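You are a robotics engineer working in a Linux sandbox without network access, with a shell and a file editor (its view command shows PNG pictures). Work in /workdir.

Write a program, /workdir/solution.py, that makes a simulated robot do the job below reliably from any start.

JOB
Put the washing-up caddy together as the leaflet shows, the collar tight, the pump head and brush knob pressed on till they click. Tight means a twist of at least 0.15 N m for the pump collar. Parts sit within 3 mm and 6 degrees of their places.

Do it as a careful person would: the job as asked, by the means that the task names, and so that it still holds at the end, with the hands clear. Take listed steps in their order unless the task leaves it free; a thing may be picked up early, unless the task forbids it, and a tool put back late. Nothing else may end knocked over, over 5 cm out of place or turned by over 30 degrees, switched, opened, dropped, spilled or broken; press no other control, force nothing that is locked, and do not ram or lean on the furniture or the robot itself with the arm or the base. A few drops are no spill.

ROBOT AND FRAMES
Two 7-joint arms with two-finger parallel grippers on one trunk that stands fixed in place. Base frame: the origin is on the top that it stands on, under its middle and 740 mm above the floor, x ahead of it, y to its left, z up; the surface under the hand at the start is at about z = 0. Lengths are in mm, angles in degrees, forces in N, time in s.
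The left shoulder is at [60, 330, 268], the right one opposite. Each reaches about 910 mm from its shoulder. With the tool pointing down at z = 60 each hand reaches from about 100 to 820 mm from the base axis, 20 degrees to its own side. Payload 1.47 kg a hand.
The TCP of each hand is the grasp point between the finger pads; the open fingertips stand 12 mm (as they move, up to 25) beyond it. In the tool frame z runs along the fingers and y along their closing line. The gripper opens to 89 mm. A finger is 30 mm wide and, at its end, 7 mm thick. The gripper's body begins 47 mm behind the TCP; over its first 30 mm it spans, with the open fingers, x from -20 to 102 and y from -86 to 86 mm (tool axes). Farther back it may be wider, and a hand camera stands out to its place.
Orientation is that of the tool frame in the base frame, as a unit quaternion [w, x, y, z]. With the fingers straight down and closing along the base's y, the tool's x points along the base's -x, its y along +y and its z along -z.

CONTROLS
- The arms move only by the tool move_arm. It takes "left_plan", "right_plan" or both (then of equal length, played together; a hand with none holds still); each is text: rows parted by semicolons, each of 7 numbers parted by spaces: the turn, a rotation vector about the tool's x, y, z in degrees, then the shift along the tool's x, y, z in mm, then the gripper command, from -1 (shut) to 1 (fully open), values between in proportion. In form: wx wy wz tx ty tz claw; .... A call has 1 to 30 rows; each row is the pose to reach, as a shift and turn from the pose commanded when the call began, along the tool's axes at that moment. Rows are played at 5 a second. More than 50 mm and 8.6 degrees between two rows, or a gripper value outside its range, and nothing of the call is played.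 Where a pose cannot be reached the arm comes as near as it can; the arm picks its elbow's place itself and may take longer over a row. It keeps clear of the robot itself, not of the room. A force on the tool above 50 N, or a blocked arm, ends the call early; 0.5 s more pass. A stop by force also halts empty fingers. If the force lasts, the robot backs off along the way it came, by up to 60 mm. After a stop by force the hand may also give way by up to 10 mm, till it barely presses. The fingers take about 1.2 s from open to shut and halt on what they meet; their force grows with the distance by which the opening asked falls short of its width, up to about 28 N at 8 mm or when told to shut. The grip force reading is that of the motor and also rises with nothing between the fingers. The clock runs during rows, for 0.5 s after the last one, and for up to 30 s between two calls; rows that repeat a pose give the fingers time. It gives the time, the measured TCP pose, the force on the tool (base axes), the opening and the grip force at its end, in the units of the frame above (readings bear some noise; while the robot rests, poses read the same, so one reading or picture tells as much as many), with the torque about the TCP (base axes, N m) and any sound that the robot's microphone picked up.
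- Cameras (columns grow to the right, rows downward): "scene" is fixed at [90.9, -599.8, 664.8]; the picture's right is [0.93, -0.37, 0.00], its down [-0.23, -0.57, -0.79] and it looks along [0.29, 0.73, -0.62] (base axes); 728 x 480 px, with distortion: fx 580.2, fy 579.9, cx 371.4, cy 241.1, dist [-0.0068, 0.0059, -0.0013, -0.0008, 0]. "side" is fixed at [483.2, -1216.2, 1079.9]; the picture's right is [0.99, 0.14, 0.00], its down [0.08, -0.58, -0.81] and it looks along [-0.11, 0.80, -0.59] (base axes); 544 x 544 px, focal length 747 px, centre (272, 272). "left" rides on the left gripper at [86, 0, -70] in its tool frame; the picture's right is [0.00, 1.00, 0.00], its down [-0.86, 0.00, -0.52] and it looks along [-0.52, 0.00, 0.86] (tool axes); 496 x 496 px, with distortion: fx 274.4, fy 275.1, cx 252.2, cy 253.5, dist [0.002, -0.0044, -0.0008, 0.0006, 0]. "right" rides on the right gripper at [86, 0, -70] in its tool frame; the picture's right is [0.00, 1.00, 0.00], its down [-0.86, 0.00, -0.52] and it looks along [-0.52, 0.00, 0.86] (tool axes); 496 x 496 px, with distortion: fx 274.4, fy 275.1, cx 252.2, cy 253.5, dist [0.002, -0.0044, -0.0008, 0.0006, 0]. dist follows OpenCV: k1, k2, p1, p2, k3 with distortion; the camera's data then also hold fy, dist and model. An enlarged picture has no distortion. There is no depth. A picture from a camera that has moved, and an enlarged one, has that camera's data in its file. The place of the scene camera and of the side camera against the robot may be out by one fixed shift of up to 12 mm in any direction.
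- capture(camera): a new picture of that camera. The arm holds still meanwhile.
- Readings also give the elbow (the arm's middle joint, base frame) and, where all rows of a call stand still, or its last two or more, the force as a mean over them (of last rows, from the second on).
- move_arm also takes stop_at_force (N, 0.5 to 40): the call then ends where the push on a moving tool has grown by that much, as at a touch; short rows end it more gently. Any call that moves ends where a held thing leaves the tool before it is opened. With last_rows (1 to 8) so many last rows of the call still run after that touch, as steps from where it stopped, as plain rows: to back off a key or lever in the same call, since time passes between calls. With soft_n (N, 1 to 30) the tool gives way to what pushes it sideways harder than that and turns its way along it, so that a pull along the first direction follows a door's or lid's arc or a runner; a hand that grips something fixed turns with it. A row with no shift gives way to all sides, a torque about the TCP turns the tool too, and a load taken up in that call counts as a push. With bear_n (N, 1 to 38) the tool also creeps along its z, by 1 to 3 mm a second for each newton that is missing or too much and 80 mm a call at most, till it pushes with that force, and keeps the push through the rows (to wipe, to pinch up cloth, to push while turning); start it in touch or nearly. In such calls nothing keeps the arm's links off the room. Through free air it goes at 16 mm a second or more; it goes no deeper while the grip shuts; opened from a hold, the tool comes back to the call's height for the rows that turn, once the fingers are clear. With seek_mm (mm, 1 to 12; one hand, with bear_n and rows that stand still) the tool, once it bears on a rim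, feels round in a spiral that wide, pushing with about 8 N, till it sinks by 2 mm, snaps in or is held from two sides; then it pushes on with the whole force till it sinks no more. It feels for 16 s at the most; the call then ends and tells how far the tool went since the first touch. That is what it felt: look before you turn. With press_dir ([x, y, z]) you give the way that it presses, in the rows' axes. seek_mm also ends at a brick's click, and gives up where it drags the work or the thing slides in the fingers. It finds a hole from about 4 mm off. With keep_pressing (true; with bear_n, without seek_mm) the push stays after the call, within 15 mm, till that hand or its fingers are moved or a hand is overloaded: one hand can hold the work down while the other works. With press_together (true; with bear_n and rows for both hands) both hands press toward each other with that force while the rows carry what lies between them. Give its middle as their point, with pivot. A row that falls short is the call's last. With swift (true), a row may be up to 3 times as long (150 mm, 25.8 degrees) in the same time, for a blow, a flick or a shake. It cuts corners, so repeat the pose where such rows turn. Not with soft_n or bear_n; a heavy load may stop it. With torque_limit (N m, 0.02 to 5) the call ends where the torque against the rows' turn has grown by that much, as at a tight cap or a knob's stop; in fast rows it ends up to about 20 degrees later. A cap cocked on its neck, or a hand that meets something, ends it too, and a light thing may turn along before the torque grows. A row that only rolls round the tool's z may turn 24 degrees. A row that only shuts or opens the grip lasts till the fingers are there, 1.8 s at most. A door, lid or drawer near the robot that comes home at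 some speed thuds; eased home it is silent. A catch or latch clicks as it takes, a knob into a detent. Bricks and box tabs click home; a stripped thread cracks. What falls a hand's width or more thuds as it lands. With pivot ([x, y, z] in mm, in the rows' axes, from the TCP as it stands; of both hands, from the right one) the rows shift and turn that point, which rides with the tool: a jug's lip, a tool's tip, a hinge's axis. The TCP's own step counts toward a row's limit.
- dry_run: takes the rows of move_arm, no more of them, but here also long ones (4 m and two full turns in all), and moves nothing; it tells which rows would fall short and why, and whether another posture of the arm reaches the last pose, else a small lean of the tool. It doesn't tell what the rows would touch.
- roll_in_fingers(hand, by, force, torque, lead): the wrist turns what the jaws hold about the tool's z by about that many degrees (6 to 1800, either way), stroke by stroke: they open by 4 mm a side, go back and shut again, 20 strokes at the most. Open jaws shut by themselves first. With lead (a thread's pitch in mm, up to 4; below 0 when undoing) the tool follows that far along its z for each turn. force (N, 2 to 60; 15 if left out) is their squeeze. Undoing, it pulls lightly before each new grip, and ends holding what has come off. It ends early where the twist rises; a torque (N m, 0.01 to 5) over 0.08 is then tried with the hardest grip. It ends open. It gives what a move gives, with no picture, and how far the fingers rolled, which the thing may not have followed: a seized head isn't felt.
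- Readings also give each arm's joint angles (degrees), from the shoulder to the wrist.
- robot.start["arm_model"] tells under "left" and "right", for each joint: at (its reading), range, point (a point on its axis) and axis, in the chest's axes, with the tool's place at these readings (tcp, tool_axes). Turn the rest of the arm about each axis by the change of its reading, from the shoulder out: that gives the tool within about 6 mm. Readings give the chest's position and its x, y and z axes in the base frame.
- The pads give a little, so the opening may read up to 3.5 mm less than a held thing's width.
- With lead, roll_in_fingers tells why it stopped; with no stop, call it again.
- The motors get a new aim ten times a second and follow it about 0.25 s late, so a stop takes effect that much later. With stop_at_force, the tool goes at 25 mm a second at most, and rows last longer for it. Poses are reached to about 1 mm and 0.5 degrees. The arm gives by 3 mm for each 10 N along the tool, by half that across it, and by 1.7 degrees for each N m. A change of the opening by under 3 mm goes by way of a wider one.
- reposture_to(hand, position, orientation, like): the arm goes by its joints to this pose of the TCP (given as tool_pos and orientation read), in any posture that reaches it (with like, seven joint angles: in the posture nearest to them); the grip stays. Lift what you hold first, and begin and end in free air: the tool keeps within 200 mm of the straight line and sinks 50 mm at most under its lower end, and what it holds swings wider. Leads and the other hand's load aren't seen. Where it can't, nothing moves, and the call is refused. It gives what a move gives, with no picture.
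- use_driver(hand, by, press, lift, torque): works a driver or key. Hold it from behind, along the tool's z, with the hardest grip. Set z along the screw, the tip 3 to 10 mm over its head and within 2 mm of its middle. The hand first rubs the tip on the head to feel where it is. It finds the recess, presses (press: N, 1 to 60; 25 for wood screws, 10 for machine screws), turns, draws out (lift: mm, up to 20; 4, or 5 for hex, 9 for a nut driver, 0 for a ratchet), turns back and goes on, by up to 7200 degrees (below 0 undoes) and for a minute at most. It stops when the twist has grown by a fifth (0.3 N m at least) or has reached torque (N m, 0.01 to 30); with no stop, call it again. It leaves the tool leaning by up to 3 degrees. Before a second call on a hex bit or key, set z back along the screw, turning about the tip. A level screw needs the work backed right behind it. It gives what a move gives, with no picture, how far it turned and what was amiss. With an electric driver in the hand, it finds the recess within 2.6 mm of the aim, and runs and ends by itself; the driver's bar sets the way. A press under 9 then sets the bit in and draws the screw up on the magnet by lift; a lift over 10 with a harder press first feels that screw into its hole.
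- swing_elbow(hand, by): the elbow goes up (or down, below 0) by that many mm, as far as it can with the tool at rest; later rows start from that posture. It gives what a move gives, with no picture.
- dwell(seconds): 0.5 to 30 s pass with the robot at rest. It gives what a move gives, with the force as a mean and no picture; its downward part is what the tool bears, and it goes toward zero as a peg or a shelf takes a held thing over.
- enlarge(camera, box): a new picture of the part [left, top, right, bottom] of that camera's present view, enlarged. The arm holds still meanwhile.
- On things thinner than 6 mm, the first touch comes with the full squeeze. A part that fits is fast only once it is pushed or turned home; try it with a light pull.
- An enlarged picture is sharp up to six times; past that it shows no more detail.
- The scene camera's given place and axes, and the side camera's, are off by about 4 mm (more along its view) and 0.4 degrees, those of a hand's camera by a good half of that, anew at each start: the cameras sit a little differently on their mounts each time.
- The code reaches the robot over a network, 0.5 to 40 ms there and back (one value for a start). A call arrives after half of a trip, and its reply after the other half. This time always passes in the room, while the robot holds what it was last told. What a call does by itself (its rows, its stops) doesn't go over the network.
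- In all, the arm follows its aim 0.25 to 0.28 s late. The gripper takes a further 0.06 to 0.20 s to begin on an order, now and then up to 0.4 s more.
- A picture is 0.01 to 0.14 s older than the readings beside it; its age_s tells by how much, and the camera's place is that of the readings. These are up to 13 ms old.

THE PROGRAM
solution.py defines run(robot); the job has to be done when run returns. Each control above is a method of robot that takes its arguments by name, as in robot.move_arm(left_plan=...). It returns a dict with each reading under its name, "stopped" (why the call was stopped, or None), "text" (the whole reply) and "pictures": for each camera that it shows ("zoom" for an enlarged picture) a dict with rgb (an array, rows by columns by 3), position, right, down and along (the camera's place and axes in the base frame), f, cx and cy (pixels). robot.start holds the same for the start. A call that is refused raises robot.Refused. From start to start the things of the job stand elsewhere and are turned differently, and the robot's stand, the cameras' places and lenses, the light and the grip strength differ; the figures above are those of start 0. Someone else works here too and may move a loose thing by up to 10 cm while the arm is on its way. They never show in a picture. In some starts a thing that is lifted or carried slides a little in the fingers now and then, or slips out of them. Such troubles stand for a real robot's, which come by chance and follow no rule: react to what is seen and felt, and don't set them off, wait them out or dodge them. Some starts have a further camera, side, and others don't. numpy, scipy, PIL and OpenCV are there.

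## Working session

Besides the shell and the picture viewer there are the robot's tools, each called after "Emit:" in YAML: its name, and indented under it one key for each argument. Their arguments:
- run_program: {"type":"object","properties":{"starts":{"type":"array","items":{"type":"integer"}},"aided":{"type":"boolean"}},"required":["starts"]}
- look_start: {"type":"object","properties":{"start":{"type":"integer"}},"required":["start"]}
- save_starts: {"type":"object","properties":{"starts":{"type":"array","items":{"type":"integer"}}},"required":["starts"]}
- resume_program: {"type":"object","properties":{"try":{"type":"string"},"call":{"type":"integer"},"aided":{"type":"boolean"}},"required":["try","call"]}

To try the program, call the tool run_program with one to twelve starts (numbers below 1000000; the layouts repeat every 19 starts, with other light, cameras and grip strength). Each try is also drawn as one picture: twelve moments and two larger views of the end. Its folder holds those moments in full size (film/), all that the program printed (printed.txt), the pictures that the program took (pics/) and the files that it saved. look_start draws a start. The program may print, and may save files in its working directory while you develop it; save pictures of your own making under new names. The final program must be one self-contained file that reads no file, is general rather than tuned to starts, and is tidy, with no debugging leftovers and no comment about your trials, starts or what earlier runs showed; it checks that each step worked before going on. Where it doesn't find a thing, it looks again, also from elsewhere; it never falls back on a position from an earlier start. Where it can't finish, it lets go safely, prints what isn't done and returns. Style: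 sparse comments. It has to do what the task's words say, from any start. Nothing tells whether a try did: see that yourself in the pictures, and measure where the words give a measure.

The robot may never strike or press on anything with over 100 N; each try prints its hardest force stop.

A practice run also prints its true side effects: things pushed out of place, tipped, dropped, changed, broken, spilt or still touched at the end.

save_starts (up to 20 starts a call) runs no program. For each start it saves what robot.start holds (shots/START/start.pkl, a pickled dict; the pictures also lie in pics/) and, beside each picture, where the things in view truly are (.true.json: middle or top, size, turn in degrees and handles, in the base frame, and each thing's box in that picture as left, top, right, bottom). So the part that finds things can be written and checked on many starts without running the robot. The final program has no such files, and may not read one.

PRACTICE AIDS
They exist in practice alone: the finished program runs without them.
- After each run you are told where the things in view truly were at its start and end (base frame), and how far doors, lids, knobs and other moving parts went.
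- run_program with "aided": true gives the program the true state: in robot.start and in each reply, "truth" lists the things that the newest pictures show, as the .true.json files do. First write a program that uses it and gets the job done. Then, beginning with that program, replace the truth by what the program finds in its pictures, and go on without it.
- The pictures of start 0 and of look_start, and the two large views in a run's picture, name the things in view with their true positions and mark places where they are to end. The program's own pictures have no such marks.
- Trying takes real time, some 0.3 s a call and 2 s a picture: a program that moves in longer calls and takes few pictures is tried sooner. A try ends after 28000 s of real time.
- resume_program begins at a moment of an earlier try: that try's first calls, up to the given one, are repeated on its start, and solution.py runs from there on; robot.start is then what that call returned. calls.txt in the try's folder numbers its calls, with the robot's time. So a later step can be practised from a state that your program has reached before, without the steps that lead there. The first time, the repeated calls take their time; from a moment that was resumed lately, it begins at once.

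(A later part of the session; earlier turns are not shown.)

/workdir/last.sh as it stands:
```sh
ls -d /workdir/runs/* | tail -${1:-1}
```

Emit:
resume_program:
  try: "022_start3"
  call: 218
  aided: true

```text
start 3: the program ran to its end; ended at 733 s after 210 calls; force stops 0; side effects: none; picture: runs/024_start3/film.png
truly, at the start (base frame, mm): caddy base middle [258.0, 7.0, 18.0], turned -9.0 degrees; square soap bottle middle [351.0, 273.0, 62.0], turned 72.0 degrees; soap pump middle [422.0, 199.0, 74.0], turned -81.0 degrees; sponge grate middle [297.0, -274.0, 40.0], turned -91.0 degrees; brush head middle [377.0, -236.0, 44.0], turned -91.0 degrees; cloth rail middle [441.0, -278.0, 67.0], turned -1.0 degrees; pump collar middle [270.0, 245.0, 23.0], turned 174.0 degrees; pump head middle [488.0, 12.0, 12.0], turned 81.0 degrees; brush knob middle [375.0, -337.0, 43.0], turned 138.0 degrees; rail packing middle [361.0, -276.0, 12.0], turned -91.0 degrees; leaflet middle [615.0, -20.0, 133.0], turned -90.0 degrees; pump packing middle [360.0, 230.0, 24.0], turned -81.0 degrees; yellow baby t-shirt middle [423.0, -479.0, 23.0], its own corners (two of the hem, then the upper outer ends) [[479.0, -528.0, 35.0], [327.0, -530.0, 2.0], [409.0, -384.0, 1.0], [498.0, -511.0, 27.0]], the middle of its top edge [490.0, -525.0, 2.0], 25% lying open
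truly, at the end (base frame, mm): caddy base middle [258.0, 7.0, 18.0], turned -10.0 degrees; square soap bottle middle [177.0, 12.0, 59.0], turned -9.0 degrees; soap pump middle [177.0, 12.0, 77.0], turned -89.0 degrees; sponge grate middle [257.0, -2.0, 37.0], turned -9.0 degrees; brush head middle [270.0, -120.0, 20.0], turned -78.0 degrees; cloth rail middle [441.0, -278.0, 67.0], turned -1.0 degrees; pump collar middle [177.0, 12.0, 103.0], turned 160.0 degrees; pump head middle [187.0, 2.0, 135.0], turned -65.0 degrees; brush knob middle [375.0, -337.0, 43.0], turned 138.0 degrees; yellow baby t-shirt middle [423.0, -479.0, 23.0], its own corners (two of the hem, then the upper outer ends) [[479.0, -528.0, 35.0], [327.0, -530.0, 2.0], [409.0, -384.0, 1.0], [498.0, -511.0, 27.0]], the middle of its top edge [490.0, -525.0, 2.0], 25% lying open; red baby t-shirt middle [423.0, 467.0, 20.0], its own corners (two of the hem, then the upper outer ends) [[379.0, 488.0, 1.0], [411.0, 484.0, 2.0], [361.0, 497.0, 3.0], [454.0, 413.0, 1.0]], the middle of its top edge [430.0, 536.0, 2.0], 28% lying open; rail packing middle [361.0, -276.0, 12.0], turned -91.0 degrees
Trying again: the left hand finds no place to watch from
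Trying again: the left hand finds no place to watch from
Trying again: the left hand finds no place to watch from
Trying again: the right arm finds no way to its work
Trying again: the right arm finds no way to its work
Trying again: the right arm finds no way to its work
Trying again: the right arm finds no way to its work
Trying again: the right arm finds no way to its work
Trying again: the right arm finds no way to its work
Trying again: the right arm finds no way to its work
Trying again: the right arm finds no way to its work
Trying again: the right arm finds no way to its work
Trying again: the right arm finds no way to its work
Trying again: the right arm finds no way to its work
Trying again: the right arm finds no way to its work
Trying again: the right arm finds no way to its work
Trying again: the right arm finds no way to its work
Trying again: the right arm finds no way to its work
Trying again: the right arm finds no way to its work
Trying again: the right arm finds no way to its work
Trying again: the right arm finds no way to its work
Trying again: the right arm finds no way to its work
Trying again: the right arm finds no way to its work
Not done: brush head, knob, rail
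```

```bash
cd /workdir; d=$(sh last.sh); echo $d; cut -c1-170 $d/notes.txt | head -90
```

```text
/workdir/runs/024_start3
#0 c218 77s pick grate 17.55 [ 318.9 -275.4  130.5] z[-26   1 -97] x179 right w2.6 tilt15 c18
#1 c224 97s take grate 0.71 [ 296.1 -274.7   24. ] z[  0   0 100] x89
#2 c235 129s parent base 0.61 d[-0.4  0.4  0. ] r[-0. -0. -0.]
#3 c235 129s in hand grate 0.63 d[-0.1  0.3 -6.1] r[ 1.5 -0.2  0. ]
#4 c248 153s search grate 0.70 [ 181.  -121.3   -0. ] z[  0   0 100] x180
#5 c254 168s confirm grate 0.66 [ 180.9 -120.6   -1.1] z[  0   0 100] x-0
#6 c254 168s pick grate 17.55 [180.9 -98.5 105.5] z[  0 -25 -97] x-90 right w2.6 tilt15 c19
#7 c258 177s take grate 0.76 [ 181.1 -120.9   -1.1] z[  0   0 100] x-0
#8 c270 224s parent base 0.64 d[ 0.3 -0.2 -0. ] r[-0.  0. -0.]
#9 c270 224s in hand grate 0.68 d[-0.2  0.1  0.7] r[-0.5  0.1  0. ]
   c272 move_arm stopped in row 9 (right hand): the force on the tool changed by as much as was asked; the commanded  ['heard: pop']
#10 c272 235s lowered grate 13.42 d[-1.5 -1.  13.4] r[-0.  -0.1  0.2] heard: pop
#11 c274 242s lowered grate -0.58 d[ 0.5 -0.3 -0.6] r[-0.1 -0.2  0. ] 
#12 c278 250s verify grate 0.74 d[ 0.2  0.3 -0.9] r[ 1.3 -0.1  0.2]
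#13 c278 250s pick brush head 0.00 [ 376.8 -236.8  133.5] z[   0    0 -100] x32 right w47 tilt0 c5
#14 c284 263s take brush head 0.50 [ 377.1 -236.1   24. ] z[  0   0 100] x2
>> Trying again: the left hand finds no place to watch from
>> Trying again: the left hand finds no place to watch from
>> Trying again: the left hand finds no place to watch from
>> Trying again: the right arm finds no way to its work
>> Trying again: the right arm finds no way to its work
>> Trying again: the right arm finds no way to its work
>> Trying again: the right arm finds no way to its work
>> Trying again: the right arm finds no way to its work
>> Trying again: the right arm finds no way to its work
>> Trying again: the right arm finds no way to its work
>> Trying again: the right arm finds no way to its work
>> Trying again: the right arm finds no way to its work
>> Trying again: the right arm finds no way to its work
>> Trying again: the right arm finds no way to its work
>> Trying again: the right arm finds no way to its work
>> Trying again: the right arm finds no way to its work
>> Trying again: the right arm finds no way to its work
>> Trying again: the right arm finds no way to its work
>> Trying again: the right arm finds no way to its work
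>> Trying again: the right arm finds no way to its work
>> Trying again: the right arm finds no way to its work
>> Trying again: the right arm finds no way to its work
>> Trying again: the right arm finds no way to its work
>> Not done: brush head, knob, rail
```

```bash
cd /workdir; python dev/st.py 024 3 9 12 14; sed -n '12,64p' runs/024_start3/trace.txt | cut -c1-150; ls runs/024_start3/s*.pkl | tr '\n' ' '
```

```text
c230 reposture_to hand=right like=[ 62. -25.  -6. 151.   5.  41. -28.] | r [255.6, -6.8, 197.6] w2.7 F[-0.7, 0.3, -0.6]
c231 move_arm stop_at_force=6 | r [255.7, -6.3, 101.1] w2.7 F[-0.2, -0.7, -0.2] STOP stopped in row 19 (right hand): the force on the tool change
c232 reposture_to hand=left like=[ -3.   1.   4. 104.  10.  95.  60.] | l [457.6, 278.4, 297.9] w89.0 F[-0.4, 0.0, -0.4]
c233 reposture_to hand=left like=[27. 33.  8. 86. 20. 99. 32.] | l [381.0, -4.2, 171.5] w89.0 F[-0.5, -0.5, 1.2]
c234 enlarge camera=right box=[126 156 384 414]
c235 enlarge camera=left box=[172 116 330 274]
c236 move_arm  | r [254.7, -6.2, 201.9] w2.7 F[-0.3, 0.6, -0.5]
c237 reposture_to hand=left like=[ -3.   1.   4. 104.  10.  95.  59.] | l [457.3, 277.3, 297.2] w89.0 F[0.2, -0.5, -0.7]
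c238 reposture_to hand=left like=[-33. -31.  -0. 121.  -0.  91.  87.] | l [319.8, 499.3, 380.0] w89.0 F[0.6, 0.0, 0.5]
c239 reposture_to hand=right like=[ 50. -41. -11. 154.   4.  53. -30.] | r [293.5, -99.5, 239.2] w2.7 F[0.1, 0.6, -0.2]
c240 reposture_to hand=right like=[ 63. -33.  -3. 173.  -3.  40. -28.] | r [180.0, -119.9, 84.7] w2.7 F[-0.2, -0.2, 0.1]
c241 move_arm stop_at_force=4 | r [181.2, -120.3, 51.3] w2.7 F[0.5, 0.9, 0.6] STOP stopped in row 8 (right hand): the force on the tool changed
c242 move_arm  | r [181.2, -120.2, 51.2] w22.9 F[0.2, 0.8, 0.1]
c243 move_arm  | r [180.2, -119.6, 121.9] w22.9 F[-0.4, -0.1, -0.1]
c244 reposture_to hand=right like=[ 63. -45.  -1. 150.  -1.  75. -18.] | r [184.0, -107.0, 251.6] w22.9 F[0.8, -0.1, 0.3]
c245 enlarge camera=right box=[ 74  22 430 379]
c246 reposture_to hand=right like=[ 34. -49.   0. 155.  12.  79.  22.] | r [215.7, -169.2, 232.5] w22.9 F[-0.2, -0.4, 0.3]
c247 reposture_to hand=right like=[  7. -52.   1. 159.  24.  84.  62.] | r [233.1, -214.3, 224.5] w22.9 F[-0.6, -0.6, 1.0]
c248 enlarge camera=right box=[ 73  20 431 377]
c249 reposture_to hand=right like=[ 29. -46.   8. 161.  20.  69.  67.] | r [213.0, -148.2, 184.2] w22.9 F[0.1, 0.6, -0.3]
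c250 enlarge camera=right box=[167 115 336 284]
c251 reposture_to hand=right like=[ 51. -43.   7. 157.   6.  71.   4.] | r [178.3, -125.4, 193.2] w22.9 F[0.8, -0.1, -0.1]
c252 reposture_to hand=right like=[ 75. -39.   4. 153.  -9.  72. -59.] | r [148.6, -93.7, 210.5] w22.9 F[0.9, -0.5, 0.4]
c253 reposture_to hand=right like=[ 75. -38.   4. 157. -10.  68. -58.] | r [148.3, -93.9, 184.2] w22.9 F[-0.1, -0.9, 0.8]
c254 enlarge camera=right box=[169 116 338 284]
c255 move_arm  | r [148.3, -93.8, 184.5] w16.8 F[0.0, 0.3, 0.2]
c256 reposture_to hand=right like=[ 56. -29.  17. 156.  -2.  62.  47.] | r [166.8, -94.6, 147.1] w16.8 F[0.3, -0.1, -0.5]
c257 reposture_to hand=right like=[ 39. -21.  29. 156.   5.  56. 152.] | r [180.8, -98.5, 105.2] w16.8 F[0.2, -0.1, -0.2]
c258 enlarge camera=right box=[150 138 353 341]
c259 move_arm  | r [180.4, -108.4, 68.7] w16.8 F[-1.1, 0.4, 0.0]
c260 move_arm stop_at_force=6 | r [180.8, -116.2, 37.4] w16.8 F[-0.3, 0.4, 0.3]
c261 move_arm  | r [180.9, -116.0, 37.4] w3.0 F[0.9, 0.7, -0.1]
c262 move_arm  | r [179.9, -116.5, 77.2] w3.0 F[0.6, -0.1, -0.3]
c263 reposture_to hand=right like=[ 37. -26.  17. 152.  12.  53.  82.] | r [242.3, -63.2, 166.0] w3.0 F[0.8, -0.3, -0.2]
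c264 reposture_to hand=right like=[ 39. -32.   2. 143.  18.  56.  14.] | r [309.1, -50.2, 278.6] w3.0 F[-0.3, -0.4, -1.1]
c265 reposture_to hand=right like=[ 52. -25.   4. 151.  12.  41. -33.] | r [255.6, -6.2, 197.2] w3.0 F[-0.8, -0.5, -0.7]
c266 move_arm stop_at_force=6 | r [256.8, -5.9, 94.8] w3.0 F[0.6, 0.0, 0.7] STOP stopped in row 19 (right hand): the force on the tool change
c267 reposture_to hand=left like=[  5.   7.  -0.  93.   8. 101.  55.] | l [475.1, 263.4, 316.1] w89.0 F[-0.1, -0.1, 0.0]
c268 reposture_to hand=left like=[ 42.  44.  -0.  66.  16. 112.  22.] | l [372.5, -47.0, 171.7] w89.0 F[0.5, 0.3, -0.6]
c269 enlarge camera=right box=[118 155 387 424]
c270 enlarge camera=left box=[171 117 328 274]
c271 move_arm stop_at_force=4 | r [256.1, -6.5, 86.2] w3.0 F[1.0, -0.8, 0.9] STOP stopped in row 5 (right hand): the force on the tool changed
c272 move_arm stop_at_force=4 | r [254.6, -7.8, 72.5] w3.0 F[-0.2, 0.6, 1.7] STOP stopped in row 9 (right hand): the force on the tool changed
c273 move_arm  | r [254.9, -6.8, 73.2] w3.0 F[0.3, 1.0, -0.2]
c274 move_arm stop_at_force=4 | r [256.6, -7.1, 58.5] w3.0 F[0.7, 0.9, 0.9] STOP stopped in row 9 (right hand): the force on the tool changed
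c275 move_arm  | r [256.6, -7.1, 58.5] w12.8 F[0.6, 0.7, 0.3]
c276 move_arm  | r [253.0, -25.5, 125.4] w12.8 F[0.9, -0.9, 0.4]
c277 enlarge camera=right box=[144 130 359 345]
c278 enlarge camera=left box=[173 104 328 259]
c279 move_arm  | r [253.2, -25.2, 125.8] w60.8 F[0.8, -0.1, 0.1]
c280 reposture_to hand=right like=[ 51. -30.   3. 158.  13.  38. -37.] | r [250.4, -38.1, 174.2] w60.8 F[-0.5, 0.2, 0.8]
c281 reposture_to hand=right like=[ 50. -33.   4. 147.  11.  53. -33.] | r [253.0, -25.1, 256.0] w60.8 F[-0.6, -0.4, -0.3]
c282 reposture_to hand=right like=[ 32. -45. -14. 149. -19.  69. -13.] | r [354.9, -282.0, 265.7] w60.8 F[0.6, -0.2, -0.7]
runs/024_start3/s218.pkl runs/024_start3/s228.pkl runs/024_start3/s236.pkl runs/024_start3/s243.pkl runs/024_start3/s254.pkl runs/024_start3/s262.pkl runs/024_start3/s278.pkl runs/024_start3/s288.pkl runs/024_start3/s293.pkl runs/024_start3/s294.pkl runs/024_start3/s296.pkl runs/024_start3/s297.pkl runs/024_start3/s300.pkl runs/024_start3/s301.pkl runs/024_start3/s307.pkl runs/024_start3/s313.pkl runs/024_start3/s319.pkl runs/024_start3/s325.pkl runs/024_start3/s331.pkl runs/024_start3/s337.pkl runs/024_start3/s343.pkl runs/024_start3/s349.pkl runs/024_start3/s355.pkl runs/024_start3/s361.pkl runs/024_start3/s367.pkl runs/024_start3/s373.pkl runs/024_start3/s379.pkl runs/024_start3/s385.pkl runs/024_start3/s391.pkl runs/024_start3/s397.pkl runs/024_start3/s403.pkl runs/024_start3/s409.pkl runs/024_start3/s415.pkl runs/024_start3/s421.pkl 
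```

View /workdir/v/n.png

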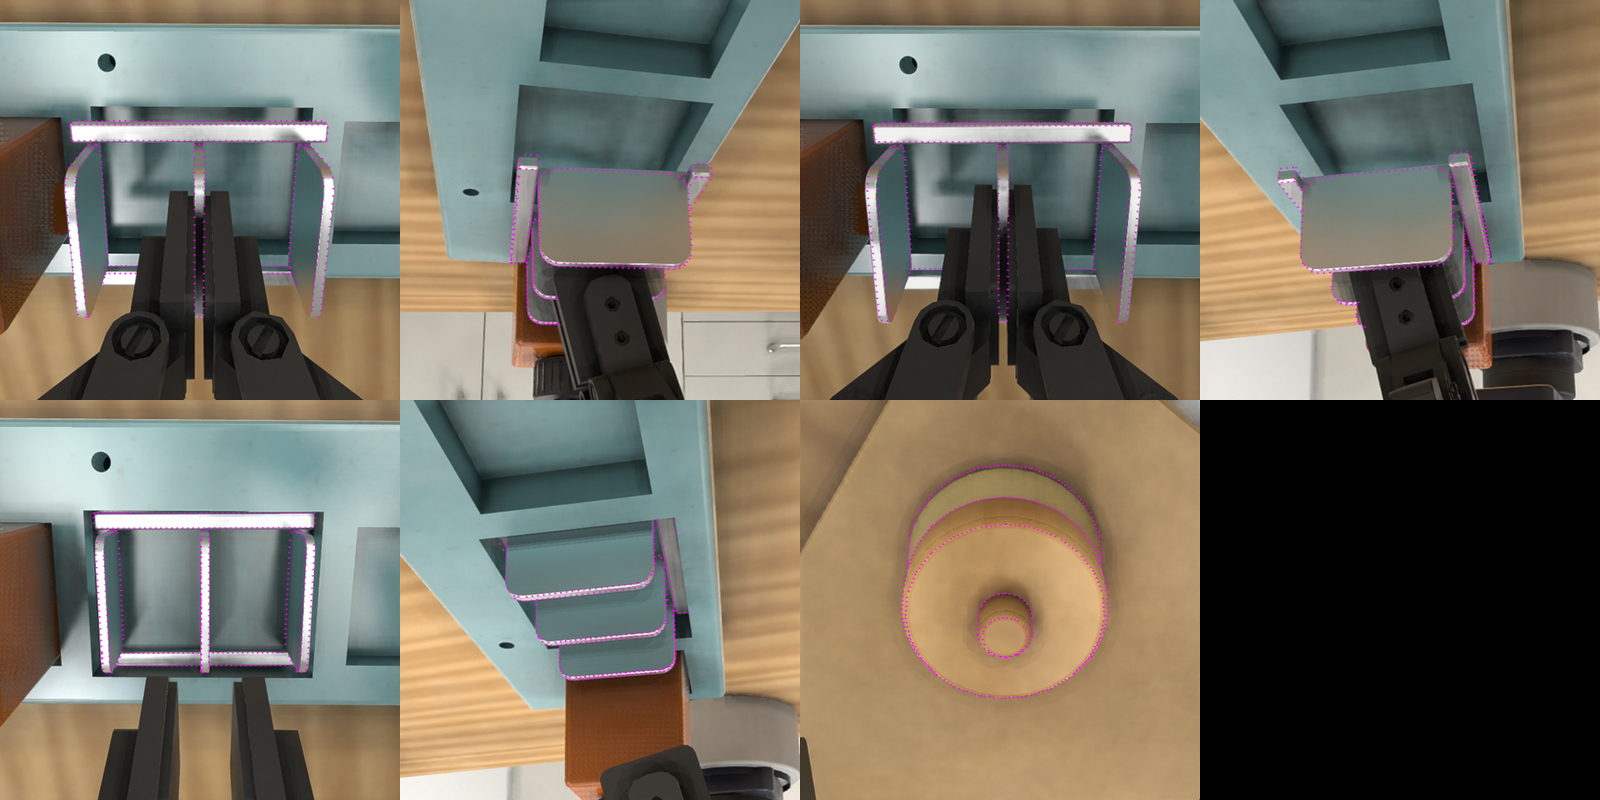

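View /workdir/runs/024_start3/film.png

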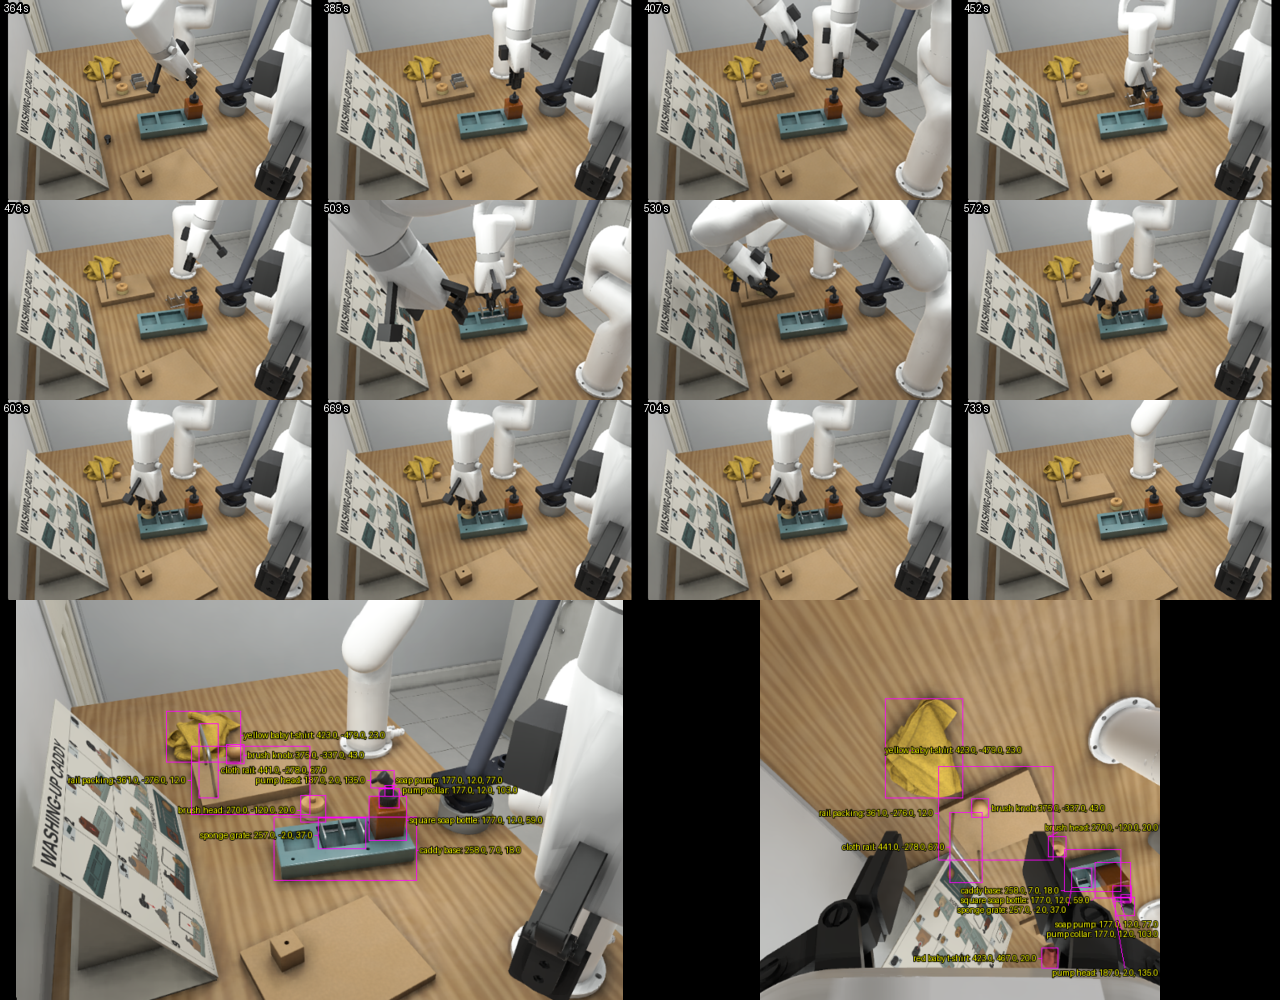

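```bash
cd /workdir; ls; ls src dev runs; wc -l src/*.py; cat build.sh last.sh
```

```text
build.sh
dev
last.sh
mont.py
pics
runs
shots
solution.py
src
start0
v
dev:
cal.py
e1.py
e2.py
e3.py
e4.py
e5.py
e6.py
e7.py
env.py
fit0.py
lib0.py
lib1.py
lib2.py
meas.py
mont.py
note.py
shape.py
st.py
t10.py
t11.py
t12.py
t13.py
t14.py
t15.py
t2.py
t3.py
t4.py
t5.py
t6.py
t7.py
t8.py
t9.py
t_kin.py
truths.py

runs:
002_start0
003_start12
004_start1
005_start1
006_start2
007_start2
008_start12
008_start2
009_start1
010_start1
011_start1
012_start1
012_start3
013_start3
014_start3
015_start16
016_start19
016_start21
016_start24
016_start25
016_start26
016_start29
016_start30
016_start31
016_start35
016_start37
017_start2
018_start3
019_start3
020_start3
021_start3
022_start3
023_start3
024_start3

src:
10_geom.py
20_kin.py
25_solid.py
30_mesh.py
40_things.py
50_vision.py
55_scene.py
60_arm.py
65_plan.py
70_rig.py
80_job.py
  124 src/10_geom.py
   85 src/20_kin.py
  126 src/25_solid.py
   99 src/30_mesh.py
  139 src/40_things.py
  255 src/50_vision.py
  160 src/55_scene.py
  267 src/60_arm.py
  209 src/65_plan.py
  176 src/70_rig.py
  307 src/80_job.py
 1947 total
#!/bin/sh
# build.sh [state.pkl]: debug build, optionally resuming from a saved state
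cd /workdir && cat src/*.py dev/note.py > solution.py
[ -n "$1" ] && python -c "
import base64,zlib,sys
print('_STATE=pickle.loads(zlib.decompress(base64.b64decode(%r)))'%base64.b64encode(zlib.compress(open('$1','rb').read())).decode())" >> solution.py
python -c "import ast;ast.parse(open('solution.py').read())"
ls -d /workdir/runs/* | tail -${1:-1}
```

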